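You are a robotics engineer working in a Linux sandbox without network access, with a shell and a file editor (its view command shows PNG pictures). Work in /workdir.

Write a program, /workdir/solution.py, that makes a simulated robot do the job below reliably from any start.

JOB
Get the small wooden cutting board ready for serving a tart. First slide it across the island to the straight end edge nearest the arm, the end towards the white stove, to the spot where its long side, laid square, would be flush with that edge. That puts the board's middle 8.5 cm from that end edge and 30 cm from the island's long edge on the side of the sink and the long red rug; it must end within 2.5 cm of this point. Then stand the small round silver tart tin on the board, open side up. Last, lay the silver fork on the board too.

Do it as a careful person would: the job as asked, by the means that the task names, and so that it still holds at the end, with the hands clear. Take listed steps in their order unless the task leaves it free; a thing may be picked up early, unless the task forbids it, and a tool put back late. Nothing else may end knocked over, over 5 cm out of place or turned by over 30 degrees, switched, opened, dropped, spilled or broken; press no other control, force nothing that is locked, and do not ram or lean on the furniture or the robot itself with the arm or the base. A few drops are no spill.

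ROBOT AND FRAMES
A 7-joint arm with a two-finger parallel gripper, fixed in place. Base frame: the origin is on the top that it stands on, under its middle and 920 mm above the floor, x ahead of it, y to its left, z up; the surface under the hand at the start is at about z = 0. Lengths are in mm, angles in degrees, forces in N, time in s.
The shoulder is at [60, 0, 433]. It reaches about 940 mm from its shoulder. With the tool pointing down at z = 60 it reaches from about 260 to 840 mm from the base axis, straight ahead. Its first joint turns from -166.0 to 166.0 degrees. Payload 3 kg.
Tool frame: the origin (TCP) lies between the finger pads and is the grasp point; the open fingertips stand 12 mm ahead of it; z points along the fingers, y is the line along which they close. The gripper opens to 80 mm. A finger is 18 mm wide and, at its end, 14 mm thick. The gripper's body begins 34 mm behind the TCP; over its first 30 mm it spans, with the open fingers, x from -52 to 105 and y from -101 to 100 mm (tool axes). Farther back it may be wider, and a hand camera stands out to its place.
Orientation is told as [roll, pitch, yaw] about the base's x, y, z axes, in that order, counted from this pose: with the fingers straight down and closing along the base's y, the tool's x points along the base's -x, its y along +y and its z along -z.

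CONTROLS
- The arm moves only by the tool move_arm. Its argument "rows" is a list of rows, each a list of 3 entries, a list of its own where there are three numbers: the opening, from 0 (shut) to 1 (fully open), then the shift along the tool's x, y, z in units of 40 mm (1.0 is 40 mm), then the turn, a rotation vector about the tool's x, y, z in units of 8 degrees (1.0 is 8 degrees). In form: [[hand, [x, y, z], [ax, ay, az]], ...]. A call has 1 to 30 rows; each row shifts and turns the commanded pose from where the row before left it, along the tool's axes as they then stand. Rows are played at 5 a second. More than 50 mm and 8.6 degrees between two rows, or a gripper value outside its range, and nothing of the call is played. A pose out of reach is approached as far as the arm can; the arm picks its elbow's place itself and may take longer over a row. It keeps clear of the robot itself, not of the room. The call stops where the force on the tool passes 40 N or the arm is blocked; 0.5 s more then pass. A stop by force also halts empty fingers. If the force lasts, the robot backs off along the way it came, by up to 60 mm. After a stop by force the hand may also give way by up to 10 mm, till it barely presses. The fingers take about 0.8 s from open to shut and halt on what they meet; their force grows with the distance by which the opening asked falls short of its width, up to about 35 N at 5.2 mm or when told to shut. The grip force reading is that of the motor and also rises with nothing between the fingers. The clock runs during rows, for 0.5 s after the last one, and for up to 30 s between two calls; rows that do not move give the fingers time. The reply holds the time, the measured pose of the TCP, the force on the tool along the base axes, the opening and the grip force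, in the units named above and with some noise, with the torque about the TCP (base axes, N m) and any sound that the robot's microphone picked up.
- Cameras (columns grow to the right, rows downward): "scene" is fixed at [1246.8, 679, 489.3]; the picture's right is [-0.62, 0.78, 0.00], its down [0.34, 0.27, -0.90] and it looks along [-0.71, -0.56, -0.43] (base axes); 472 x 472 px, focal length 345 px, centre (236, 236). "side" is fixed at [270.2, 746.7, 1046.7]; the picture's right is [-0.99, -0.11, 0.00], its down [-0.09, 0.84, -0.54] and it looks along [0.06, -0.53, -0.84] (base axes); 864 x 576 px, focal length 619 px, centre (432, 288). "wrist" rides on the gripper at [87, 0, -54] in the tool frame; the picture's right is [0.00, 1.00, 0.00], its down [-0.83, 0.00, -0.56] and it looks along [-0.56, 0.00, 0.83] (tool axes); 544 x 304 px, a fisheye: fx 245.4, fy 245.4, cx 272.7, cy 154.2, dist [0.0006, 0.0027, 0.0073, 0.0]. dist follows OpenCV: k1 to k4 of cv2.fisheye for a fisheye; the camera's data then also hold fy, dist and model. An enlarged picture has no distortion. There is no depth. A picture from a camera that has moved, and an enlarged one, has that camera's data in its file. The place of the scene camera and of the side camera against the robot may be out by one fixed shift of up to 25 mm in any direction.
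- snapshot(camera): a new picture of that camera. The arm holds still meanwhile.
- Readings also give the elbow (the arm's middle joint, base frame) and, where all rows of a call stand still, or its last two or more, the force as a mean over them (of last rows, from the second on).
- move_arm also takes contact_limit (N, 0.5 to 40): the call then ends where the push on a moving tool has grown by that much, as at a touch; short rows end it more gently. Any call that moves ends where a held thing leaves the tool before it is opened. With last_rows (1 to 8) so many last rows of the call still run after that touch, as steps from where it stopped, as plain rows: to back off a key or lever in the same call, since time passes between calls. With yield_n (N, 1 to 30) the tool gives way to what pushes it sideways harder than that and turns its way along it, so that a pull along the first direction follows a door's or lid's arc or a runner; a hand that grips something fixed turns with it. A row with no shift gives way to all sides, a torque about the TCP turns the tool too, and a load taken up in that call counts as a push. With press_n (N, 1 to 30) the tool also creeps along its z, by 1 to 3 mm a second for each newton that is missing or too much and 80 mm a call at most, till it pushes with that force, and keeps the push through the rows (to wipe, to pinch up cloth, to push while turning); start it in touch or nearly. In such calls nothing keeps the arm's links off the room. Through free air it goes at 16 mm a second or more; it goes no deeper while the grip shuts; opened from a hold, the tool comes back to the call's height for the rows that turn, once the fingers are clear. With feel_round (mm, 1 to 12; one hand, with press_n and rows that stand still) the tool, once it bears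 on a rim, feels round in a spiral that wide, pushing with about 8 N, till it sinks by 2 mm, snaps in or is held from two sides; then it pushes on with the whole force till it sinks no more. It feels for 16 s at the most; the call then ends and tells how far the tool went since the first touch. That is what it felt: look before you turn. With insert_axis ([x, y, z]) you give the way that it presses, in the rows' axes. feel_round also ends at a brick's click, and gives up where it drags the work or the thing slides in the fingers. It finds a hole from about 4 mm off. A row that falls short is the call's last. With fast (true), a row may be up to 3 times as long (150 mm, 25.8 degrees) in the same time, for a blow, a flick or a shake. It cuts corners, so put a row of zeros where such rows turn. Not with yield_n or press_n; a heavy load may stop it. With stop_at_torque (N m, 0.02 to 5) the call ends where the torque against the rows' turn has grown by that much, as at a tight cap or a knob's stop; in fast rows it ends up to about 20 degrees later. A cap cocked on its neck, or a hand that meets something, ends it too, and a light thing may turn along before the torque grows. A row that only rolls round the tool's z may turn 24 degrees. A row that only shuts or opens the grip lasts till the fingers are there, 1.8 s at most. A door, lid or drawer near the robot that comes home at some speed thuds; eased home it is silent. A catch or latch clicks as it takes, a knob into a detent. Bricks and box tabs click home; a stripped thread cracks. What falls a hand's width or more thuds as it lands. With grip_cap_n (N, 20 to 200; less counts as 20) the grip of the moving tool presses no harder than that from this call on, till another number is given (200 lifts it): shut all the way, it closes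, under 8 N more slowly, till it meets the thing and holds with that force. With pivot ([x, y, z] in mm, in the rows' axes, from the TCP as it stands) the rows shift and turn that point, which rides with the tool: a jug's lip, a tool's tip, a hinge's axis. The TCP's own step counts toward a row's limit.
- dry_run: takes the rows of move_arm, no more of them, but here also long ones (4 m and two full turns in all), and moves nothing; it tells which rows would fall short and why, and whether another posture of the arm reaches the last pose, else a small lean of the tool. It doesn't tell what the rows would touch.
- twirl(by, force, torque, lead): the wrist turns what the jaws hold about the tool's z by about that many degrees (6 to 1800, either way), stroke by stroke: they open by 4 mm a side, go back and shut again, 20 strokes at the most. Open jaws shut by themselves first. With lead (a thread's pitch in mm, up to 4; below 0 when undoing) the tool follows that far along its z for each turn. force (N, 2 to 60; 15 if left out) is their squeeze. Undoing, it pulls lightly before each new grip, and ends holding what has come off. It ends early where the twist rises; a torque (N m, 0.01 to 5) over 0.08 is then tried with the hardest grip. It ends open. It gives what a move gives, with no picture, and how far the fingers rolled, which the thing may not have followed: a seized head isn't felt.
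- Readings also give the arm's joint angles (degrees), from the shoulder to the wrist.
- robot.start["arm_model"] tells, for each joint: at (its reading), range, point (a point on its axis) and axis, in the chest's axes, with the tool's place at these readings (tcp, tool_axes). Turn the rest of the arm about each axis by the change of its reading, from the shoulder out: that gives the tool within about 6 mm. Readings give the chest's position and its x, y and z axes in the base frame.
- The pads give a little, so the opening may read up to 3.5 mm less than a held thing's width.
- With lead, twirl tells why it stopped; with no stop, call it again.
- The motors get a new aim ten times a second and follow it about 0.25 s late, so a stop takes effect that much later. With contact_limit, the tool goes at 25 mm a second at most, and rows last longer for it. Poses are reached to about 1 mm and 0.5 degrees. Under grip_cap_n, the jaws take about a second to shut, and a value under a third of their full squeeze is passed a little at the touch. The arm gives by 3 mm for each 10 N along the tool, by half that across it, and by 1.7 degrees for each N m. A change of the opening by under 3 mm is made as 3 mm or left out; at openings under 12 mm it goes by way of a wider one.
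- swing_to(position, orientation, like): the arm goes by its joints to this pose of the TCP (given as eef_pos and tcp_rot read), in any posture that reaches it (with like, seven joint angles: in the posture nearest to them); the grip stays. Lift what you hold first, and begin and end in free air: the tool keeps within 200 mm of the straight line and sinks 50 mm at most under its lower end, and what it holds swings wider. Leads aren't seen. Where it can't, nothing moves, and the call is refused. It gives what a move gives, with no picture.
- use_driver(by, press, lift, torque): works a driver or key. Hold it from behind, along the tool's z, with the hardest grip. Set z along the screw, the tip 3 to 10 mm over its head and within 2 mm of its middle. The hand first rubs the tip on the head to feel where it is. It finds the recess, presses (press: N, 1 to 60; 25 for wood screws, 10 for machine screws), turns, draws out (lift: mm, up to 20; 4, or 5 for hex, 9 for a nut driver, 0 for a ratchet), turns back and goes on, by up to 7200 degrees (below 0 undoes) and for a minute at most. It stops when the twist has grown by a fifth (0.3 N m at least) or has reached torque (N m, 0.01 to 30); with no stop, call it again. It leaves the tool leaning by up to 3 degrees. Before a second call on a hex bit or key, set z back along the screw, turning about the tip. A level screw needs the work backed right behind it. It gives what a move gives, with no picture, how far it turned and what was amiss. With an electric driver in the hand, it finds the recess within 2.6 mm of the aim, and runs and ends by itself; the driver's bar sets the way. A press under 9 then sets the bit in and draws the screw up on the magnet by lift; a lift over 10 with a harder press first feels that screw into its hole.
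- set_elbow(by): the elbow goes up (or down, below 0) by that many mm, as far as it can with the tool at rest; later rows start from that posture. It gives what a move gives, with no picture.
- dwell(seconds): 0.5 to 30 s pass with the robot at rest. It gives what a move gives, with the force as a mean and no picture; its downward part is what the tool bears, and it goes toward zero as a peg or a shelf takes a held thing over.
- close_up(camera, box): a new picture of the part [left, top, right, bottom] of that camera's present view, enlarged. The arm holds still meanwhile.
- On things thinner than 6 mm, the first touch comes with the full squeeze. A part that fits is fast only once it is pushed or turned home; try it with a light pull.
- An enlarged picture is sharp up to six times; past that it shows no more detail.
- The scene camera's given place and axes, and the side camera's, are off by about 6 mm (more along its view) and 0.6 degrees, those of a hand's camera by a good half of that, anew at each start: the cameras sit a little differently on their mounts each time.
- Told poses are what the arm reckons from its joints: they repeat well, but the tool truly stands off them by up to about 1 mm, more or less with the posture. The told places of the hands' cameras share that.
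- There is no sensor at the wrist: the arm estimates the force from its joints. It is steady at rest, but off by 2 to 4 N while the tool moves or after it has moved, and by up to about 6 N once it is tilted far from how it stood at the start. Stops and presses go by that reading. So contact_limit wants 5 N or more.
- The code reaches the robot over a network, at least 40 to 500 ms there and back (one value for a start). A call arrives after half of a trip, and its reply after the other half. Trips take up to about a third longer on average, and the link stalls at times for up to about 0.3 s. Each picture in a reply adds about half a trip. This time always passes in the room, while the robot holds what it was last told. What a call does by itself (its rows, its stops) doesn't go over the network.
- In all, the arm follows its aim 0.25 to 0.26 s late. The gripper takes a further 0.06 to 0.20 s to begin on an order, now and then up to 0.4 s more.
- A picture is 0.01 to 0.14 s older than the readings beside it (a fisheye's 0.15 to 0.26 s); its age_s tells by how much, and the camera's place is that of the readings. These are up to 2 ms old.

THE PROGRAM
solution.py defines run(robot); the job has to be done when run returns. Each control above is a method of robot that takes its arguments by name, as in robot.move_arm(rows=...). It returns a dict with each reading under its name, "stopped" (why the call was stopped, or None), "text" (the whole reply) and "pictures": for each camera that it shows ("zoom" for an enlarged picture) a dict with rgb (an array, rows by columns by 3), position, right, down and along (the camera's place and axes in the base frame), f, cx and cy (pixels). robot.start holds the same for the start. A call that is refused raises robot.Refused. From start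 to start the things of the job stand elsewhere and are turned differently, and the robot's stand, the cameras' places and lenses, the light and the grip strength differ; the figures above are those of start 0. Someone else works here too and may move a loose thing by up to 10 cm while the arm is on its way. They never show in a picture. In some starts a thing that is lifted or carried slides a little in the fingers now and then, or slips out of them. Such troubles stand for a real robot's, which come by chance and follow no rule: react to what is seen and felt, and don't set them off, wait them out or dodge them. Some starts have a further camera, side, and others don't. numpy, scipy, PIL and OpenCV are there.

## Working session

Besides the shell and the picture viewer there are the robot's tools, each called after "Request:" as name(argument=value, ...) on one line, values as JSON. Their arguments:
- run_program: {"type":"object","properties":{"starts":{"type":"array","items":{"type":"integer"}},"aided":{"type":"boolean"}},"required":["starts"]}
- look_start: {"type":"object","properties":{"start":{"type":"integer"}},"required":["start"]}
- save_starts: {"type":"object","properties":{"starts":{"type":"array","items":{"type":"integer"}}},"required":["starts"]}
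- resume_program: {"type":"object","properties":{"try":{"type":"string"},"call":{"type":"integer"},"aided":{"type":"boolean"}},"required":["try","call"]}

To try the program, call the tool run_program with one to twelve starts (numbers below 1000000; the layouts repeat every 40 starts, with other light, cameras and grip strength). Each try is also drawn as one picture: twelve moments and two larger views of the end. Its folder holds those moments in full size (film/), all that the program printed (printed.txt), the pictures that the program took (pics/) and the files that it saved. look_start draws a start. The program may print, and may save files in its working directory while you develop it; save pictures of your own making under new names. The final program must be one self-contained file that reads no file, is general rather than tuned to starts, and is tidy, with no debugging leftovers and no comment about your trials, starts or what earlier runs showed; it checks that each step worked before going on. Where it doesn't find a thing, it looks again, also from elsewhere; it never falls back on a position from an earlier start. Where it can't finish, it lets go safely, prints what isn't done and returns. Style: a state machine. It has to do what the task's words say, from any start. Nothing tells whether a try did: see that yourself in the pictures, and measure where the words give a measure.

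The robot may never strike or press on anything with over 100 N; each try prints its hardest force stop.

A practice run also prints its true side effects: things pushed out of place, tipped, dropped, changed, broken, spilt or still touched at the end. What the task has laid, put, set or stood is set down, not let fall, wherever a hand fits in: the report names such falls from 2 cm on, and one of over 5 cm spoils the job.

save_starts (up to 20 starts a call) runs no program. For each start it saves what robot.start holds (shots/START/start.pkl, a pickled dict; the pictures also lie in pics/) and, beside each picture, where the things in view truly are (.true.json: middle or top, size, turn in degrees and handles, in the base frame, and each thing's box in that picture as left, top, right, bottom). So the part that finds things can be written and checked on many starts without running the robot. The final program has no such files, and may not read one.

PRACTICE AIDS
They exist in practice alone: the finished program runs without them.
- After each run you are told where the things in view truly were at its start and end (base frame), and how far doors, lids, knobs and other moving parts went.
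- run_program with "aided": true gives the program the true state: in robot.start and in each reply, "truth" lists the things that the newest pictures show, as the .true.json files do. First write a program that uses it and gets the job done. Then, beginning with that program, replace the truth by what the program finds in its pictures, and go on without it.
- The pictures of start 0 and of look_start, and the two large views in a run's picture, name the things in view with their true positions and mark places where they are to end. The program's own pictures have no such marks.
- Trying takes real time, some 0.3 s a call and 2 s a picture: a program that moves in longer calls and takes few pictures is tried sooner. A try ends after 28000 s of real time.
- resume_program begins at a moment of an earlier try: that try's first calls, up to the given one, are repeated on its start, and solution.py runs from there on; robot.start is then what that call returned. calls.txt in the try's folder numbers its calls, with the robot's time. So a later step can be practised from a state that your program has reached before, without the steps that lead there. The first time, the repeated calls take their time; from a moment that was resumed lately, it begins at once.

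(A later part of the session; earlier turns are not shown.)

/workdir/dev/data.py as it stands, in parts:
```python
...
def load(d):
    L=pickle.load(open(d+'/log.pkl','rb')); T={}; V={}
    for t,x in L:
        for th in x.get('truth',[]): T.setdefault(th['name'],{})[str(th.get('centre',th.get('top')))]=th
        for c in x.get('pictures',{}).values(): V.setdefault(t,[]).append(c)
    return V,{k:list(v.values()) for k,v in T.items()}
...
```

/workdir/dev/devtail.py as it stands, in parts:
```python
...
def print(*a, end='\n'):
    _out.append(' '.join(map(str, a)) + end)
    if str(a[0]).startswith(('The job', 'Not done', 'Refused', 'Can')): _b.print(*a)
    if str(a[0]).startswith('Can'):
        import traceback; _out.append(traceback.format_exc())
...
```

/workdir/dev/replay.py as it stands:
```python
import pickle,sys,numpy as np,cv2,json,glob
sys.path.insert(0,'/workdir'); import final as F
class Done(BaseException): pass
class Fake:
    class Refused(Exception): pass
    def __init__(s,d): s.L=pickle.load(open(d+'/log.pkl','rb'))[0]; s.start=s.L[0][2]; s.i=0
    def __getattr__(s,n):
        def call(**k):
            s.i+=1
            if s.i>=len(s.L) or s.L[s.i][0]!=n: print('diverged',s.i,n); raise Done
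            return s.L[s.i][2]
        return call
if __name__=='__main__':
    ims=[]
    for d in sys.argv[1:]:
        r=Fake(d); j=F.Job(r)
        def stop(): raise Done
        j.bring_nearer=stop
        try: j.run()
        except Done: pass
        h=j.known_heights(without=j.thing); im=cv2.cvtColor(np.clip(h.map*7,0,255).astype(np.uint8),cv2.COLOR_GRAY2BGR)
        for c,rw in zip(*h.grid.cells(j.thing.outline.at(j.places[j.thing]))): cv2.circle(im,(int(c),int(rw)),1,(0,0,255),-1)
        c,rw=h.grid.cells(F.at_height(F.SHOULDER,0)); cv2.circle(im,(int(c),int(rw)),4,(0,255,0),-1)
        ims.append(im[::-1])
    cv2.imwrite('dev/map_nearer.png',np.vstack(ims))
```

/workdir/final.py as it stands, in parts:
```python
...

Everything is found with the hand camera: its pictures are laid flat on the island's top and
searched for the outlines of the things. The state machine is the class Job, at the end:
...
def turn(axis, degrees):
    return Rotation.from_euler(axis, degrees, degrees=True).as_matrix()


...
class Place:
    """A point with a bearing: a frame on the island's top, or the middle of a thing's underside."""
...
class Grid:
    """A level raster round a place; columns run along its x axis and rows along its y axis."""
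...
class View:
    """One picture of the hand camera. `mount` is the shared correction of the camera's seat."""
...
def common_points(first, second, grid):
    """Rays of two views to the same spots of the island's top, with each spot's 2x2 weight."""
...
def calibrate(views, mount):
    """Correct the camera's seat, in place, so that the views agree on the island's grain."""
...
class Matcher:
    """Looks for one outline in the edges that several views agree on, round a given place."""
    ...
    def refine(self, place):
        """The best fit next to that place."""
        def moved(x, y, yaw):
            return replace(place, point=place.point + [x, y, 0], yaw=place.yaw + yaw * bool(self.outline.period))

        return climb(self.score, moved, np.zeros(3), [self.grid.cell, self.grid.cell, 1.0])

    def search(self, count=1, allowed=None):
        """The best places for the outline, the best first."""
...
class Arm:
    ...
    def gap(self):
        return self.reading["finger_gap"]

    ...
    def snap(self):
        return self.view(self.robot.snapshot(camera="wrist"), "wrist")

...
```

View /workdir/dev/board224.png

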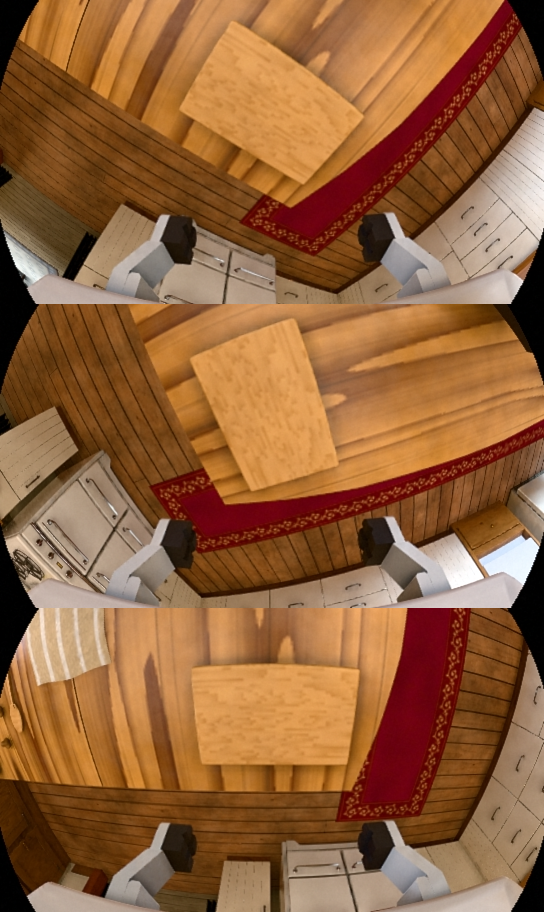

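```bash
cd /workdir; cat > dev/cal224.py <<'E'
import sys; sys.path.insert(0,'/workdir/dev'); sys.path.insert(0,'/workdir')
from replay import *
from dataclasses import replace
def views_of(d,mount):
    L=pickle.load(open(d+'/log.pkl','rb'))[0]; V=[]; last=L[0][2]
    for n,k,x in L:
        if 'eef_pos' in x: last=x
        if n=='snapshot': V.append(F.View(x['pictures']['wrist'],np.array(last['eef_pos']),F.turn('xyz',last['tcp_rot'])@F.TOOL_DOWN,last['finger_gap'],mount))
    return V
if __name__=='__main__':
    mount=np.zeros(6); V=views_of('runs/036_start224',mount); B=F.Place(np.array([156,573,0.]),-45)
    def rep(t):
        o=[]
        for v in V[6:9]:
            p=F.Matcher(F.BOARD,[v],B,260,260,2.5).refine(B); o.append((round(p.score,2),(p.point-B.point)[:2].round().tolist()))
        print(t,mount.round(2),o)
    rep('none')
    print({k:v for k,v in V[0].picture.items() if k in('f','cx','cy','fy','dist')})
    grid=F.Grid(F.Place(np.array([350.,0,0])),650,900,2.0)
    F.calibrate(V[:4],mount); rep('4'); F.calibrate(V[:6],mount); rep('6')
    print([None if (c:=F.common_points(a,b,grid)) is None else len(c[2]) for a,b in zip(V[:9],V[1:9])])
    F.calibrate(V[:6],mount); rep('6 again'); F.calibrate(V[:9],mount); rep('9'); F.calibrate(V[:9],mount); rep('9 again'); F.calibrate(V[:15],mount); rep('15')
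    for dz in (-20,-10,0,10,20,30):
        print(dz,[round(F.Matcher(replace(F.BOARD,height=21+dz),[v],B,260,260,2.5).search(1)[0].score,2) for v in V[6:9]])
E
python dev/cal224.py; grep -h -o 'mount \[.*ERR.*' runs/03[0-6]*/dev.txt | sort -u | cut -c1-110 | head -50
```

```text
none [0. 0. 0. 0. 0. 0.] [(np.float64(0.43), [-2.0, 2.0]), (np.float64(0.42), [-2.0, 2.0]), (np.float64(0.45), [1.0, -3.0])]
{'f': 245.4, 'cx': 272.7, 'cy': 154.2, 'fy': 245.4, 'dist': array([0.0006, 0.0027, 0.0073, 0.    ])}
4 [ 0.32 -1.13 -4.17  0.1   0.3   0.11] [(np.float64(0.59), [-3.0, -4.0]), (np.float64(0.57), [-0.0, -4.0]), (np.float64(0.59), [-4.0, -0.0])]
6 [ 2.26 -4.49 -0.76  0.18  0.4  -0.2 ] [(np.float64(0.36), [-9.0, -2.0]), (np.float64(0.35), [-4.0, -4.0]), (np.float64(0.38), [-5.0, -5.0])]
[139, 179, 211, 144, 96, 106, 129, 91]
6 again [ 2.28 -4.49 -0.87  0.17  0.4  -0.21] [(np.float64(0.36), [-9.0, -2.0]), (np.float64(0.35), [-4.0, -4.0]), (np.float64(0.38), [-5.0, -5.0])]
9 [-1.71 -4.46 -0.99  0.15  0.22  0.38] [(np.float64(0.37), [-4.0, -4.0]), (np.float64(0.36), [-0.0, -3.0]), (np.float64(0.4), [-2.0, -9.0])]
9 again [-1.71 -4.47 -1.02  0.15  0.22  0.38] [(np.float64(0.37), [-4.0, -4.0]), (np.float64(0.36), [-0.0, -3.0]), (np.float64(0.4), [-2.0, -9.0])]
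15 [-1.55 -4.56 -1.15  0.13  0.2   0.4 ] [(np.float64(0.38), [-4.0, -3.0]), (np.float64(0.37), [-0.0, -3.0]), (np.float64(0.41), [-2.0, -9.0])]
-20 [np.float64(0.82), np.float64(0.81), np.float64(0.81)]
-10 [np.float64(0.8), np.float64(0.76), np.float64(0.78)]
0 [np.float64(0.39), np.float64(0.37), np.float64(0.42)]
10 [np.float64(0.44), np.float64(0.35), np.float64(0.4)]
20 [np.float64(0.37), np.float64(0.44), np.float64(0.41)]
30 [np.float64(0.4), np.float64(0.39), np.float64(0.51)]
mount [  4.   -0.5 -13.6  -0.1  -0.4  -0.1] wood 0.29 goal [433. 607.   0.] -44.9 ERR [-2.5  1.5  0. ]
mount [ -1.4   3.3 -11.3   0.2   0.1   0.3] wood 0.25 goal [434. 605.   0.] -44.9 ERR [-0.6  0.6  0. ]
mount [ 0.2 -1.   3.4 -0.1 -0.1 -0.4] wood 0.25 goal [469. 570.   0.] -44.9 ERR [-0.2  0.5  0. ]
mount [ 0.8  1.5 -1.6 -0.1  0.  -0.1] wood 0.34 goal [584.  68.   0.] 269.9 ERR [ 3.  -0.1  0. ]
mount [ 0.9 -1.5  3.6  0.  -0.1 -0.1] wood 0.29 goal [434. 608.   0.] -45.0 ERR [-2.5  2.6  0. ]
mount [ 1.  -0.8  2.7  0.1  0.  -0.2] wood 0.27 goal [470. 569.   0.] -45.1 ERR [0.6 1.1 0. ]
mount [ 1.  -1.   3.2  0.1  0.  -0.3] wood 0.27 goal [478. 572.   0.] -46.5 ERR [4.4 8.9 0. ]
mount [ 1.1  1.1  1.  -0.3  0.1 -0.1] wood 0.32 goal [586. 173.   0.] -89.9 ERR [-2.6  2.3  0. ]
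mount [ 1.2  0.1  2.5 -0.1 -0.   0. ] wood 0.28 goal [362. 535.   0.] -45.0 ERR [-1. -0.  0.]
mount [ 1.2  2.7  3.7 -0.2 -0.2 -0.3] wood 0.30 goal [398. 570.   0.] -45.0 ERR [-0.8  1.2  0. ]
mount [ 1.4 -0.8  2.8  0.2  0.  -0.2] wood 0.27 goal [470. 569.   0.] -45.1 ERR [0.6 0.6 0. ]
mount [ 1.6  4.3 -1.6 -0.3  0.  -0.1] wood 0.31 goal [399. 571.   0.] -45.0 ERR [-0.6  2.6  0. ]
mount [ 1.8 -0.3  2.6 -0.1 -0.2  0. ] wood 0.27 goal [585. 172.   0.] 270.0 ERR [-1.3  1.5  0. ]
mount [ 1.9 -0.   2.4  0.2  0.  -0.2] wood 0.27 goal [470. 571.   0.] -45.0 ERR [-0.4  1.8  0. ]
mount [ 1.9 -0.5  3.8 -0.3 -0.1  0. ] wood 0.31 goal [435. 534.   0.] -45.0 ERR [0.9 0.5 0. ]
mount [ 2.   3.6 -4.2 -0.1  0.   0.1] wood 0.27 goal [363. 605.   0.] -44.9 ERR [-1.1  0.9  0. ]
mount [ 2.3 -4.5 -0.8  0.2  0.4 -0.2] wood 0.26 goal [290. 526.   0.] -44.4 ERR [ 4.4 -7.5  0. ]
mount [ 2.5  1.2 -2.8  0.4  0.1 -0.2] wood 0.24 goal [433. 606.   0.] -45.0 ERR [-1.7  0.8  0. ]
mount [ 2.6 -0.   3.1  0.1 -0.3  0.1] wood 0.25 goal [363. 605.   0.] -44.9 ERR [-0.6  0.6  0. ]
mount [ 3.2  1.6  7.5 -0.  -0.2  0.3] wood 0.22 goal [364. 606.   0.] -45.0 ERR [-0.7  2.4  0. ]
mount [ 3.7  0.3 -3.6  0.5  0.3 -0.3] wood 0.26 goal [432. 609.   0.] -44.8 ERR [-4.8  1.7  0. ]
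mount [ 3.8  3.9  7.8  0.3  0.  -0.3] wood 0.29 goal [470. 570.   0.] -44.9 ERR [-0.5  1.2  0. ]
mount [ 3.9  0.7  2.9  0.1 -0.3 -0.1] wood 0.27 goal [398. 570.   0.] -45.0 ERR [-0.5  1.1  0. ]
mount [ 3.9  2.8  3.6 -0.2 -0.   0.3] wood 0.32 goal [472. 571.   0.] -45.0 ERR [0.9 3.  0. ]
mount [ 4.5  1.9  3.6  0.   0.1 -0.1] wood 0.31 goal [399. 641.   0.] -45.1 ERR [0.4 1.2 0. ]
mount [ 4.5  2.8  4.   0.3 -0.  -0.6] wood 0.27 goal [364. 604.   0.] -44.8 ERR [0.7 0.1 0. ]
mount [ 5.2 -0.5  1.2 -0.2  0.2 -0.1] wood 0.27 goal [363. 535.   0.] -44.9 ERR [-0.4  0.5  0. ]
mount [ 5.5  2.3 -1.4  0.3  0.2 -0.1] wood 0.33 goal [470. 570.   0.] -45.1 ERR [0.4 1.1 0. ]
mount [ 6.7  1.3 -4.1 -0.2 -0.3  0.1] wood 0.30 goal [468. 570.   0.] -44.9 ERR [-1.2  0.4  0. ]
mount [ 7.4  0.5 -1.4 -0.   0.2  0.1] wood 0.29 goal [471. 568.   0.] -44.9 ERR [1.5 0.7 0. ]
mount [-0.   5.5  4.9 -0.1  0.2 -0.3] wood 0.25 goal [470. 569.   0.] -45.1 ERR [0.8 0.1 0. ]
mount [-0.3  1.   5.6 -0.   0.   0. ] wood 0.30 goal [399. 572.   0.] -45.0 ERR [-1.2  2.6  0. ]
mount [-0.5  0.   1.5  0.2  0.   0.3] wood 0.27 goal [434. 605.   0.] -44.9 ERR [-0.8  0.6  0. ]
mount [-0.8 -0.7 -1.3  0.1  0.2  0.1] wood 0.25 goal [434. 604.   0.] -44.9 ERR [-0.1 -0.4  0. ]
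mount [-2.1  1.4  2.   0.2  0.5  0. ] wood 0.27 goal [434. 605.   0.] -45.0 ERR [-0.4  0.4  0. ]
mount [1.5 3.1 1.5 0.1 0.2 0. ] wood 0.25 goal [434. 607.   0.] -44.9 ERR [-2.   1.7  0. ]
mount [3.1 1.2 3.3 0.1 0.2 0.1] wood 0.24 goal [434. 535.   0.] -44.9 ERR [-0.8  0.6  0. ]
```

```bash
cd /workdir && ls && wc -l src/*.py && cat src/a_head.py src/b_view.py
```

```text
build.sh
dev
final.py
pics
runs
shots
solution.py
src
start0
  133 src/a_head.py
  131 src/b_view.py
  202 src/c_find.py
  114 src/d_island.py
  215 src/e_arm.py
   65 src/f_things.py
  368 src/g_job.py
 1228 total
"""Slide the cutting board to the island's end edge, then put the tart tin and the fork on it.

Everything is found with the hand camera: its pictures are laid flat on the island's top and
searched for the outlines of the things. The state machine is the class Job, at the end:

    SURVEY -> FIND_BOARD -> FIND_THING -> PICK_UP -> CARRY -> SET_DOWN -> FIND_BOARD ... -> END
               |     ^             ^       |
              SLIDE_BOARD         DRAW_NEARER

Every step leads back to a look, which checks it and so also mends what slipped or was moved.
Lengths are in mm, angles in degrees, forces in N.
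"""
from collections import Counter
from contextlib import suppress
from copy import copy
from dataclasses import dataclass, replace
from enum import Enum, auto
from functools import cached_property
from itertools import product
from typing import Callable

import cv2
import numpy as np
from scipy import fft
from scipy.ndimage import map_coordinates, maximum_filter
from scipy.optimize import least_squares, minimize
from scipy.spatial.transform import Rotation

# The job and its things.
GOAL_FROM_END, GOAL_FROM_SIDE, GOAL_TOLERANCE = 85.0, 300.0, 25.0
BOARD_LENGTH, BOARD_WIDTH, BOARD_TOP = 260.0, 170.0, 22.0
TIN_RIM, TIN_FLOOR, TIN_HEIGHT = 41.5, 26.0, 24.0
FLAT_HEIGHT, CLUTTER_HEIGHT = 9.0, 34.0

# The robot.
UP = np.array([0.0, 0.0, 1.0])
TOOL_DOWN = np.diag([-1.0, 1.0, -1.0])
SHOULDER = np.array([60.0, 0.0, 433.0])
WRIST_BEHIND, WRIST_ASIDE, EASY_STRETCH = 210.7, 88.0, 695.0
TWIST_MIDDLE, EASY_TWIST, EASY_SWIVEL = 45.0, 130.0, 40.0
FINGERTIP, FULL_OPENING, SHUT_GAP = 12.0, 80.0, 0.7
CAMERA_IN_TOOL = np.array([87.0, 0.0, -54.0])
NEAREST_CAMERA = 280.0          # from the shoulder's axis
CLEAR_SIGHT = 22.0              # the middle of the camera's free view, off the tool's z axis

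# How it works.
TRAVEL_HEIGHT, HOVER = 120.0, 34.0
TOUCH_FORCE, SLIDE_FORCE = 6.0, 12.0
PRESS_DEPTH = 4.0               # the arm gives by this much under a light press
SWINGS = 0, 35, -35             # the sides from which a thing is looked at, in turn


# ---------------------------------------------------------------------------- geometry

def turn(axis, degrees):
    return Rotation.from_euler(axis, degrees, degrees=True).as_matrix()


def leaning(about_x, about_y):
    return Rotation.from_rotvec([about_x, about_y, 0], degrees=True).as_matrix()


def heading(degrees):
    """The level unit vector with this bearing."""
    return np.array([np.cos(np.radians(degrees)), np.sin(np.radians(degrees)), 0.0])


def bearing(vector):
    return float(np.degrees(np.arctan2(vector[1], vector[0])))


def wrap(degrees, period=360.0):
    return (degrees + period / 2) % period - period / 2


def at_height(point, z):
    return np.array([point[0], point[1], z], float)


def level_distance(a, b):
    return float(np.hypot(a[0] - b[0], a[1] - b[1]))


def around_shoulder(radius, azimuth, z):
    return at_height(SHOULDER + radius * heading(azimuth), z)


@dataclass(frozen=True)
class Place:
    """A point with a bearing: a frame on the island's top, or the middle of a thing's underside."""
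    point: np.ndarray
    yaw: float = 0.0
    score: float = 0.0
    lean: tuple = (0.0, 0.0)

    @cached_property
    def axes(self):
        return leaning(*self.lean) @ turn("z", self.yaw)

    def to_base(self, x, y, z=0.0):
        return self.point + self.axes @ [x, y, z]

    def from_base(self, points):
        return (points - self.point) @ self.axes

    def board_high(self):
        """Whether a thing here lies flat, as high as the board's top."""
        return self.point[2] >= BOARD_TOP and not any(self.lean)

    def upright(self):
        return Place(at_height(self.point, BOARD_TOP * self.board_high()), self.yaw)


class Grid:
    """A level raster round a place; columns run along its x axis and rows along its y axis."""

    def __init__(self, place, half_x, half_y, cell):
        self.place, self.cell = place, cell
        self.xs = np.arange(-half_x, half_x + cell / 2, cell)
        self.ys = np.arange(-half_y, half_y + cell / 2, cell)
        x, y = np.meshgrid(self.xs, self.ys)
        self.points = (place.point + x[..., None] * heading(place.yaw)
                       + y[..., None] * heading(place.yaw + 90)).astype(np.float32)

    def cells(self, points):
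        x, y, _ = np.moveaxis(self.place.from_base(points), -1, 0)
        return (x - self.xs[0]) / self.cell, (y - self.ys[0]) / self.cell

    def point(self, column, row):
        x = self.xs[0] + np.asarray(column, float)[..., None] * self.cell
        y = self.ys[0] + np.asarray(row, float)[..., None] * self.cell
        return self.place.point + x * heading(self.place.yaw) + y * heading(self.place.yaw + 90)


# ---------------------------------------------------------------------------- pictures

class View:
    """One picture of the hand camera. `mount` is the shared correction of the camera's seat."""

    def __init__(self, picture, tool_point, tool_axes, opening, mount):
        self.picture, self.opening, self.mount = picture, opening, mount
        self.tool_point, self.tool_axes = tool_point, tool_axes

    def camera(self, mount=None):
        mount = self.mount if mount is None else mount
        axes = np.column_stack([self.picture[key] for key in ("right", "down", "along")])
        twist = Rotation.from_rotvec(mount[3:], degrees=True).as_matrix()
        return self.picture["position"] + axes @ mount[:3], axes @ twist

    def rays(self, points):
        position, axes = self.camera()
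        return (points - position.astype(points.dtype)) @ axes.astype(points.dtype)

    def pixels(self, points):
        x, y, z = np.moveaxis(self.rays(points), -1, 0)
        if "dist" in self.picture:
            off_axis = np.hypot(x, y) + 1e-6
            angle = np.arctan2(off_axis, z)
            bend = sum(k * angle ** (2 * i + 2) for i, k in enumerate(self.picture["dist"]))
            scale = angle * (1 + bend) / off_axis
        else:
            scale = 1 / np.maximum(z, 1e-3)
        scale = scale * self.picture["f"]
        return self.picture["cx"] + x * scale, self.picture["cy"] + y * scale

    def behind_hand(self, points):
        """Which points the fingers or the gripper's body hide."""
        eye = (self.camera()[0] - self.tool_point) @ self.tool_axes
        sight = (points - self.tool_point) @ self.tool_axes - eye
        hidden = np.zeros(points.shape[:-1], bool)
        for face in (-13.0, 0.0, 13.0):
            share = (face - eye[0]) / np.minimum(sight[..., 0], -1e-3)
            y = np.abs(eye[1] + share * sight[..., 1]) - self.opening / 2
            z = eye[2] + share * sight[..., 2]
            hidden |= (share < 1) & ((z < -28) | ((z < FINGERTIP + 5) & (y > -7) & (y < 34)))
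        return hidden

    def flatten(self, grid):
        """The picture laid on the grid, and where that is really seen."""
        rgb = self.picture["rgb"]
        column, row = (p.astype(np.float32) for p in self.pixels(grid.points))
        rays = self.rays(grid.points)
        seen = ((column > 2) & (column < rgb.shape[1] - 3) & (row > 2) & (row < rgb.shape[0] - 3)
                & (rays[..., 2] > 0.52 * np.linalg.norm(rays, axis=-1))
                & ~self.behind_hand(grid.points))
        flat = cv2.remap(rgb, column, row, cv2.INTER_LINEAR, borderMode=cv2.BORDER_REPLICATE)
        return flat.astype(np.float32), seen

    def sharpness(self, grid):
        """Pixels per mm on the grid, in the foreshortened direction."""
        sight = grid.points - self.camera()[0].astype(np.float32)
        return self.picture["f"] * np.abs(sight[..., 2]) / np.sum(sight ** 2, axis=-1)


def blur(image, sigma):
    return cv2.GaussianBlur(image, (0, 0), sigma)


def shrink(mask, cells):
    return cv2.erode(mask.astype(np.uint8), np.ones((2 * cells + 1,) * 2, np.uint8)) > 0


def disc(cells):
    return cv2.getStructuringElement(cv2.MORPH_ELLIPSE, (2 * cells + 1,) * 2)


def texture(flat):
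    """The fine pattern of a picture, freed of its lighting, as bytes."""
    grey = np.log(flat.mean(axis=-1) + 20)
    fine = blur(grey, 0.8) - blur(grey, 5)
    return np.clip(128 + 45 * fine / np.sqrt(blur(fine ** 2, 12) + 4e-4), 0, 255).astype(np.uint8)


def common_points(first, second, grid):
    """Rays of two views to the same spots of the island's top, with each spot's 2x2 weight."""
    (flat_a, seen_a), (flat_b, seen_b) = first.flatten(grid), second.flatten(grid)
    sharp = np.minimum(first.sharpness(grid), second.sharpness(grid)) > 0.18
    wooden = flat_a[..., 1] - flat_a[..., 2] > 12
    image_a, image_b = texture(flat_a), texture(flat_b)
    mask = (shrink(seen_a & seen_b, 10) & sharp & wooden).astype(np.uint8)
    start = cv2.goodFeaturesToTrack(image_a, 400, 0.02, 8, mask=mask, blockSize=9)
    if start is None:
        return None
    flow = dict(winSize=(21, 21), maxLevel=1)
    end = cv2.calcOpticalFlowPyrLK(image_a, image_b, start, None, **flow)[0]
    back = cv2.calcOpticalFlowPyrLK(image_b, image_a, end, None, **flow)[0]
    start, end, back = start[:, 0], end[:, 0], back[:, 0]
    kept, weights = [], []
    for i in np.flatnonzero(np.linalg.norm(back - start, axis=1) < 0.5):
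        patch_a, patch_b = (cv2.getRectSubPix(image, (21, 21), tuple(map(float, p[i]))).astype(float)
                            for image, p in ((image_a, start), (image_b, end)))
        if min(patch_a.std(), patch_b.std()) > 1 and np.corrcoef(patch_a.ravel(), patch_b.ravel())[0, 1] > 0.8:
            slopes = np.stack([g.ravel() for g in np.gradient(patch_a)[::-1]])
            values, vectors = np.linalg.eigh(slopes @ slopes.T)
            kept.append(i)
            weights.append(np.sqrt(np.abs(values) / values[1])[:, None] * vectors.T)
    if not kept:
        return None
    return first.rays(grid.point(*start[kept].T)), second.rays(grid.point(*end[kept].T)), np.array(weights)


def calibrate(views, mount):
    """Correct the camera's seat, in place, so that the views agree on the island's grain."""
    grid = Grid(Place(np.array([350.0, 0.0, 0.0])), 650, 900, 2.0)

    def on_top(view, rays, guess):
        position, axes = view.camera(guess)
        rays = rays @ axes.T
        return position[:2] - rays[:, :2] * (position[2] / rays[:, 2:])

    def misfit(guess):
        parts = [6 * guess / [3, 3, 7, 0.35, 0.35, 0.35]]
        for first, second, (rays_a, rays_b, weights) in pairs:
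            apart = on_top(first, rays_a, guess) - on_top(second, rays_b, guess)
            apart = np.einsum("nij,nj->ni", weights, apart)
            size = np.sum(apart ** 2, axis=1, keepdims=True) + 1e-9
            parts.append((apart * np.sqrt(np.log1p(size / 0.5) / size) * 2).ravel())
        return np.concatenate(parts)

    for _ in range(2):
        pairs = [(a, b, common_points(a, b, grid)) for a, b in zip(views, views[1:])]
        pairs = [pair for pair in pairs if pair[2] is not None]
        mount[:] = least_squares(misfit, mount, x_scale=[3, 3, 7, 0.35, 0.35, 0.35]).x
```

```bash
cd /workdir && cat src/c_find.py src/d_island.py
```

```text
# ---------------------------------------------------------------------------- outlines

def yellowness(flat):
    """High on the island's wood; low on metal, cloth, rug and floor."""
    return flat[..., 1] - flat[..., 2]


def tint(flat):
    """Like yellowness, but as high in the shade as in the light."""
    return 170 * yellowness(flat) / (flat[..., 1] + 20)


def darkness(flat):
    """Low on the board's pale top; higher in the shade round it."""
    return -flat[..., 0]


@dataclass
class Outline:
    """Points on a thing's edges with their outward normals, both as complex numbers."""
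    points: np.ndarray
    normals: np.ndarray
    height: float
    period: float       # the turn after which it looks the same; 0 if it is round
    tone: Callable      # what rises from the thing to its surroundings
    tone_share: float   # how much that rise counts, against edges of any kind

    def at(self, place, height=0.0):
        """Its points in the base frame, that high over the thing's underside."""
        return place.to_base(0, 0, height) + np.column_stack([self.points.real, self.points.imag]) @ place.axes.T[:2]


def polygon(corners, step):
    """Points and normals along the sides of a polygon that runs anticlockwise."""
    points, normals = [], []
    for a, b in zip(corners, np.roll(corners, -1)):
        count = max(1, round(abs(b - a) / step))
        points += list(a + (b - a) * (np.arange(count) + 0.5) / count)
        normals += [-1j * (b - a) / abs(b - a)] * count
    return np.array(points), np.array(normals)


def mirrored(half):
    """The whole polygon from its half on the positive side, given from the rear end forwards."""
    half = np.array([complex(*corner) for corner in half])
    return np.concatenate([half.conj(), half[::-1]])


def circle(radius):
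    normals = np.exp(2j * np.pi * np.arange(72) / 72)
    return radius * normals, normals


FORK_SIDE = [(-95, 4), (-82, 8.7), (26, 3.2), (43, 12), (95, 12)]
TINES = [(52, 12), (95, 12), (95, 8.6), (53, 8.6), (53, 5.1), (95, 5.1), (95, 1.7), (53, 1.7)]
BOARD_SIDE = [(-BOARD_LENGTH / 2, BOARD_WIDTH / 2), (BOARD_LENGTH / 2, BOARD_WIDTH / 2)]

BOARD = Outline(*polygon(mirrored(BOARD_SIDE), 3), BOARD_TOP - 1, 180, darkness, 0.65)
TIN = Outline(*circle(TIN_RIM), TIN_HEIGHT, 0, yellowness, 0.6)
TIN_INSIDE = Outline(*circle(TIN_FLOOR), 2, 0, yellowness, 0.0)
FORK = Outline(*polygon(mirrored(FORK_SIDE), 2), 4, 360, yellowness, 0.7)
FORK_TINES = Outline(*polygon(mirrored(TINES), 1.5), 6, 360, yellowness, 0.3)


def slope(image, sigma):
    smooth = blur(image, sigma)
    return (cv2.Sobel(smooth, -1, 1, 0) + 1j * cv2.Sobel(smooth, -1, 0, 1)) / 8


def blend(views, grid, measure):
    """The mean over the views of what `measure` makes of each, the sharper views counting more."""
    total, weights = 0.0, np.float32(1e-6)
    for view in views:
        flat, seen = view.flatten(grid)
        weight = shrink(seen, 3) * view.sharpness(grid) ** 3
        if weight.any():
            exposure = 150 / max(np.median(flat[seen][:, 1]), 30)
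            total = total + measure(flat * np.float32(exposure)) * weight
            weights = weights + weight
    seen = np.broadcast_to(weights > 1e-5, grid.points.shape[:2])
    return total / weights * seen, seen


def climb(score, place_for, start, steps):
    """The place of the best score that small changes of the start's values lead to."""
    found = minimize(lambda values: -score(place_for(*values)), start, method="Nelder-Mead",
                     options=dict(initial_simplex=np.vstack([start, start + np.diag(steps)]), xatol=0.1, fatol=1e-3))
    return replace(place_for(*found.x), score=-found.fun)


class Matcher:
    """Looks for one outline in the edges that several views agree on, round a given place."""

    def __init__(self, outline, views, place, half_x, half_y, cell):
        self.outline, self.level, self.eye = outline, place.point[2], views[0].camera()[0]
        self.grid = Grid(Place(place.point + outline.height * UP, place.yaw), half_x, half_y, cell)
        fields, seen = blend(views, self.grid, self.edges)
        self.fields = np.broadcast_to(fields, (2, *seen.shape)).astype(np.complex64)

    def edges(self, flat):
        """Two fields: the rise of the outline's tone, and edges of any kind as doubled angles."""
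        wide = max(4.0, 10 / self.grid.cell)
        channels = yellowness(flat), 0.6 * flat.mean(axis=-1), 0.6 * (flat[..., 0] - flat[..., 1])
        slopes = [slope(channel, 1.0) for channel in channels]
        energy = sum(np.abs(s) ** 2 for s in slopes)
        lines = sum(s ** 2 for s in slopes) / (energy + blur(energy, wide) + 2.0)
        lines -= blur(lines.real, wide) + 1j * blur(lines.imag, wide)
        rise = slope(self.outline.tone(flat), 1.0)
        energy = np.abs(rise) ** 2
        rise /= np.sqrt(energy + blur(energy, wide) + 4.0)
        return np.stack([self.outline.tone_share * rise, 1.5 * (1 - self.outline.tone_share) * lines])

    def turned(self, yaw):
        spin = np.exp(1j * np.radians(yaw - self.grid.place.yaw))
        return self.outline.points * spin / self.grid.cell, self.outline.normals * spin

    def in_line(self, points, z):
        """Where the first view's lines of sight through these points pass that height."""
        sight = points - self.eye
        return self.eye + sight * (z - self.eye[2]) / sight[..., 2:]

    def score(self, place):
        """How well the outline fits at that place: near 0 by chance, near 1 at best."""
        on_grid = self.in_line(self.outline.at(place, self.outline.height), self.grid.place.point[2])
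        rise, lines = (map_coordinates(field, self.grid.cells(on_grid)[::-1], order=1) for field in self.fields)
        _, normals = self.turned(place.yaw)
        return float(np.mean(rise * normals.conj() + lines * normals.conj() ** 2).real)

    def refine(self, place):
        """The best fit next to that place."""
        def moved(x, y, yaw):
            return replace(place, point=place.point + [x, y, 0], yaw=place.yaw + yaw * bool(self.outline.period))

        return climb(self.score, moved, np.zeros(3), [self.grid.cell, self.grid.cell, 1.0])

    def search(self, count=1, allowed=None):
        """The best places for the outline, the best first."""
        rows, columns = self.fields.shape[1:]
        margin = int(np.abs(self.outline.points).max() / self.grid.cell) + 2
        shape = [fft.next_fast_len(max(n, margin) + margin) for n in (rows, columns)]
        spectra = fft.fft2(self.fields, shape)
        best, best_yaw = np.full((rows, columns), -1.0), np.zeros((rows, columns))
        for yaw in self.grid.place.yaw + np.arange(0, self.outline.period or 1, 2.0):
            cells, normals = self.turned(yaw)
            index = np.round(cells.imag).astype(int), np.round(cells.real).astype(int)
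            kernels = np.zeros((2, *shape), np.complex64)
            np.add.at(kernels[0], index, normals / len(cells))
            np.add.at(kernels[1], index, normals ** 2 / len(cells))
            fit = fft.ifft2((spectra * fft.fft2(kernels).conj()).sum(axis=0)).real[:rows, :columns]
            best_yaw[fit > best] = yaw
            best = np.maximum(best, fit)
        if allowed is not None:
            best[~allowed(self.grid.points)] = -1
        peaks = np.argwhere(best == maximum_filter(best, 2 * int(30 / self.grid.cell) + 1))
        peaks = peaks[np.argsort(-best[tuple(peaks.T)])[:count]]
        places = [self.refine(Place(at_height(self.grid.point(column, row), self.level), best_yaw[row, column]))
                  for row, column in peaks]
        return sorted(places, key=lambda place: -place.score)


def find_lean(rim, floor, place):
    """A better place than this level one, if the tin leans on something low with its foot on the island.
    It takes the matchers of the tin's rim and of its floor, which shift against each other as it leans."""
    def leaned(x, y, *lean):
        rise = TIN_HEIGHT * leaning(*lean)[:, 2]
        height = TIN_FLOOR * np.sin(np.radians(np.hypot(*lean))) + rise[2]
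        return Place(rim.in_line(place.point + [x, y, TIN_HEIGHT], height) - rise, place.yaw, lean=lean)

    def score(guess):
        return rim.score(guess) + floor.score(guess)

    shifts, angles = range(-6, 7, 3), range(-28, 29, 7)
    starts = sorted(product(shifts, shifts, angles, angles), key=lambda start: -score(leaned(*start)))
    best = max((climb(score, leaned, np.array(start), [1, 1, 3, 3]) for start in starts[:8]), key=score)
    best = replace(best, score=rim.score(best))
    return best if best.score > max(place.score, 0.6) and 6 < np.hypot(*best.lean) < 45 else place


def wood_share(flat):
    return yellowness(flat) / (flat[..., 1] + 1)


def woodiness(views, place, half_x, half_y):
    """How strongly a patch is coloured like wood."""
    share, seen = blend(views, Grid(place, half_x, half_y, 3.0), wood_share)
    return float(np.median(share[seen])) if seen.any() else 0.0


def same_grain(before, now, board):
    """Whether two views show the board's mottled top in the same place."""
    def mottling(flat):
        grey = np.log(flat.mean(axis=-1) + 20)
        fine = blur(grey, 1.2) - blur(grey, 5)
        return fine / np.sqrt(blur(fine ** 2, 8) + 1e-6)

    grid = Grid(Place(board.to_base(0, 0, BOARD_TOP), board.yaw), BOARD_LENGTH / 2 - 10, BOARD_WIDTH / 2 - 10, 1.0)
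    (flat_a, seen_a), (flat_b, seen_b) = before.flatten(grid), now.flatten(grid)
    both = shrink(seen_a & seen_b & (now.sharpness(grid) > 0.8), 4)
    first, second = mottling(flat_a), mottling(flat_b)[both]
    return both.sum() > 1000 and any(np.corrcoef(np.roll(first, shift, (0, 1))[both], second)[0, 1] > 0.28
                                     for shift in product(range(-6, 7), repeat=2))

# ---------------------------------------------------------------------------- the island

def drop_off(views, grid, direction):
    """At each cell, how sharply the wood's colour ends on going that way (1 is +x, 1j is +y)."""
    fall, seen = blend(views, grid, lambda flat: -(slope(yellowness(flat), 1.2) * np.conj(direction)).real)
    return fall * seen


def fit_edge(along, across, fall, degree):
    """A polynomial through the steepest fall of each line of `fall`, and the share that lies on it."""
    strong = fall.max(axis=1) > 0.3 * np.percentile(fall.max(axis=1), 75)
    along, found = along[strong], across[fall.argmax(axis=1)][strong]
    if len(along) < 20:
        return None, 0.0
    picks = np.random.default_rng(0)
    trials = [np.polyfit(along[i], found[i], degree)
              for i in (picks.choice(len(along), degree + 1, replace=False) for _ in range(200))]
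    near = max((np.abs(np.polyval(trial, along) - found) < 3 for trial in trials), key=np.sum)
    return np.polyfit(along[near], found[near], degree), near.sum() / len(fall)


def guess_goal(views):
    """A first goal from afar. Its x axis runs along the end edge, away from the sink's side,
    and its y axis points over the end edge, which lies across the wood's grain."""
    foot = at_height(SHOULDER, 0)
    grain, seen = blend(views, Grid(Place(foot), 700, 700, 3.0),
                        lambda flat: np.exp(2j * np.angle(slope(flat[..., 0], 1.0))) * (yellowness(flat) > 45))
    across_grain = np.degrees(np.angle(np.sum(grain * seen))) / 2
    ends = []
    for yaw in (across_grain, across_grain + 180):
        grid = Grid(Place(foot + 750 * heading(yaw + 90), yaw), 350, 400, 4.0)
        profile = blur(drop_off(views, grid, 1j), 1.5).mean(axis=1)
        ends.append(Place(grid.place.to_base(0, grid.ys[profile.argmax()]), yaw, profile.max()))
    end = max(ends, key=lambda place: place.score)
    grid = Grid(Place(end.to_base(-500, -GOAL_FROM_END), end.yaw), 400, 40, 4.0)
    profile = blur(drop_off(views, grid, -1), 1.5).mean(axis=0)
    if min(end.score, profile.max()) < 1.5:
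        return None
    return Place(grid.place.to_base(grid.xs[profile.argmax()] + GOAL_FROM_SIDE, 0), end.yaw)


def measure_goal(views, goal):
    """The goal from a fit of the straight end edge and the bowed long edge; None if they don't show."""
    grid = Grid(Place(goal.to_base(50, GOAL_FROM_END), goal.yaw), 300, 45, 1.5)
    line, share = fit_edge(grid.xs, grid.ys, drop_off(views, grid, 1j).T, 1)
    if share < 0.3:
        return None
    end = Place(grid.place.to_base(0, line[1]), goal.yaw + np.degrees(np.arctan(line[0])))
    grid = Grid(Place(end.to_base(-50 - GOAL_FROM_SIDE, -GOAL_FROM_END), end.yaw), 60, 75, 1.5)
    line, share = fit_edge(grid.ys, grid.xs, drop_off(views, grid, -1), 1)
    if share < 0.4:
        return None
    return Place(grid.place.to_base(line[1] + GOAL_FROM_SIDE, 0), end.yaw)


def on_island(goal, points, margin=0.0):
    x, y, _ = np.moveaxis(goal.from_base(points), -1, 0)
    return (y < GOAL_FROM_END - margin) & (x > margin - GOAL_FROM_SIDE)


def on_board(board, points, margin=0.0):
    x, y, _ = np.moveaxis(np.abs(board.from_base(points)), -1, 0)
    return (x < BOARD_LENGTH / 2 - margin) & (y < BOARD_WIDTH / 2 - margin)


class Heights:
    """A map of how high things stand on the island, for keeping the hand and its load clear of them."""

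    def __init__(self, goal, least_wood):
        self.goal, self.least_wood = goal, least_wood
        self.grid = Grid(Place(goal.to_base(290, -280), goal.yaw), 720, 420, 2.0)
        self.map = np.zeros(self.grid.points.shape[:2], np.float32)

    def update(self, views):
        """What breaks the run of the grain over some width is a tall thing; what just isn't wood is a flat one."""
        across, seen = blend(views, self.grid, lambda flat: np.abs(slope(np.log(flat.mean(axis=-1) + 20), 1.0).imag))
        wood, _ = blend(views, self.grid, wood_share)
        seen = seen & (np.max([view.sharpness(self.grid) for view in views], axis=0) > 0.3)
        inside = seen & on_island(self.goal, self.grid.points, 20)
        breaks = inside & (blur(np.asarray(across, np.float32), 2.5) > 0.028)
        tall = cv2.dilate(cv2.erode(breaks.astype(np.uint8), disc(5)), disc(10)) > 0
        self.map[seen] = np.where(tall, CLUTTER_HEIGHT, FLAT_HEIGHT * (inside & (wood < self.least_wood)))[seen]

    def marked(self, outline, place, height, margin=0.0):
        """A copy of the map that has this height within the outline, and for a margin round it."""
        corners = np.round(np.column_stack(self.grid.cells(outline.at(place)))).astype(np.int32)
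        mask = cv2.fillPoly(np.zeros(self.map.shape, np.uint8), [corners], 1)
        mask = cv2.dilate(mask, disc(round(margin / self.grid.cell)))
        marked = copy(self)
        marked.map = np.where(mask, np.float32(height), self.map)
        return marked

    def under(self, points):
        return map_coordinates(self.map, self.grid.cells(points)[::-1], order=0)

    def overlap(self, points):
        """A cost for how far the points would dip into things."""
        return float(np.maximum(self.under(points) - points[:, 2], 0).sum()) / 5

    def barest_way(self, start, end, radius):
        """Two points between start and end that lead a thing of this radius over bare top, inside the edge."""
        def cost(corners):
            path = np.array([start, *corners, end])
            spots = np.linspace(path[:-1], path[1:], 20)
            clutter = spread.under(spots.reshape(-1, 3)).reshape(20, -1).mean(axis=0)
            return np.linalg.norm(np.diff(path, axis=0), axis=1) @ (1 + clutter / 3)

        spread = copy(self)
        spread.map = blur(self.map, 0.4 * radius / self.grid.cell)
        first, last = self.goal.from_base(start)[0], self.goal.from_base(end)[0]
        choices = [[self.goal.to_base(first + share * (last - first), y)
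                    for share in shares for y in range(-60, -341, -40)] for shares in ((0.2, 0.3), (0.45, 0.6))]
        return min(product(*choices), key=cost)
```

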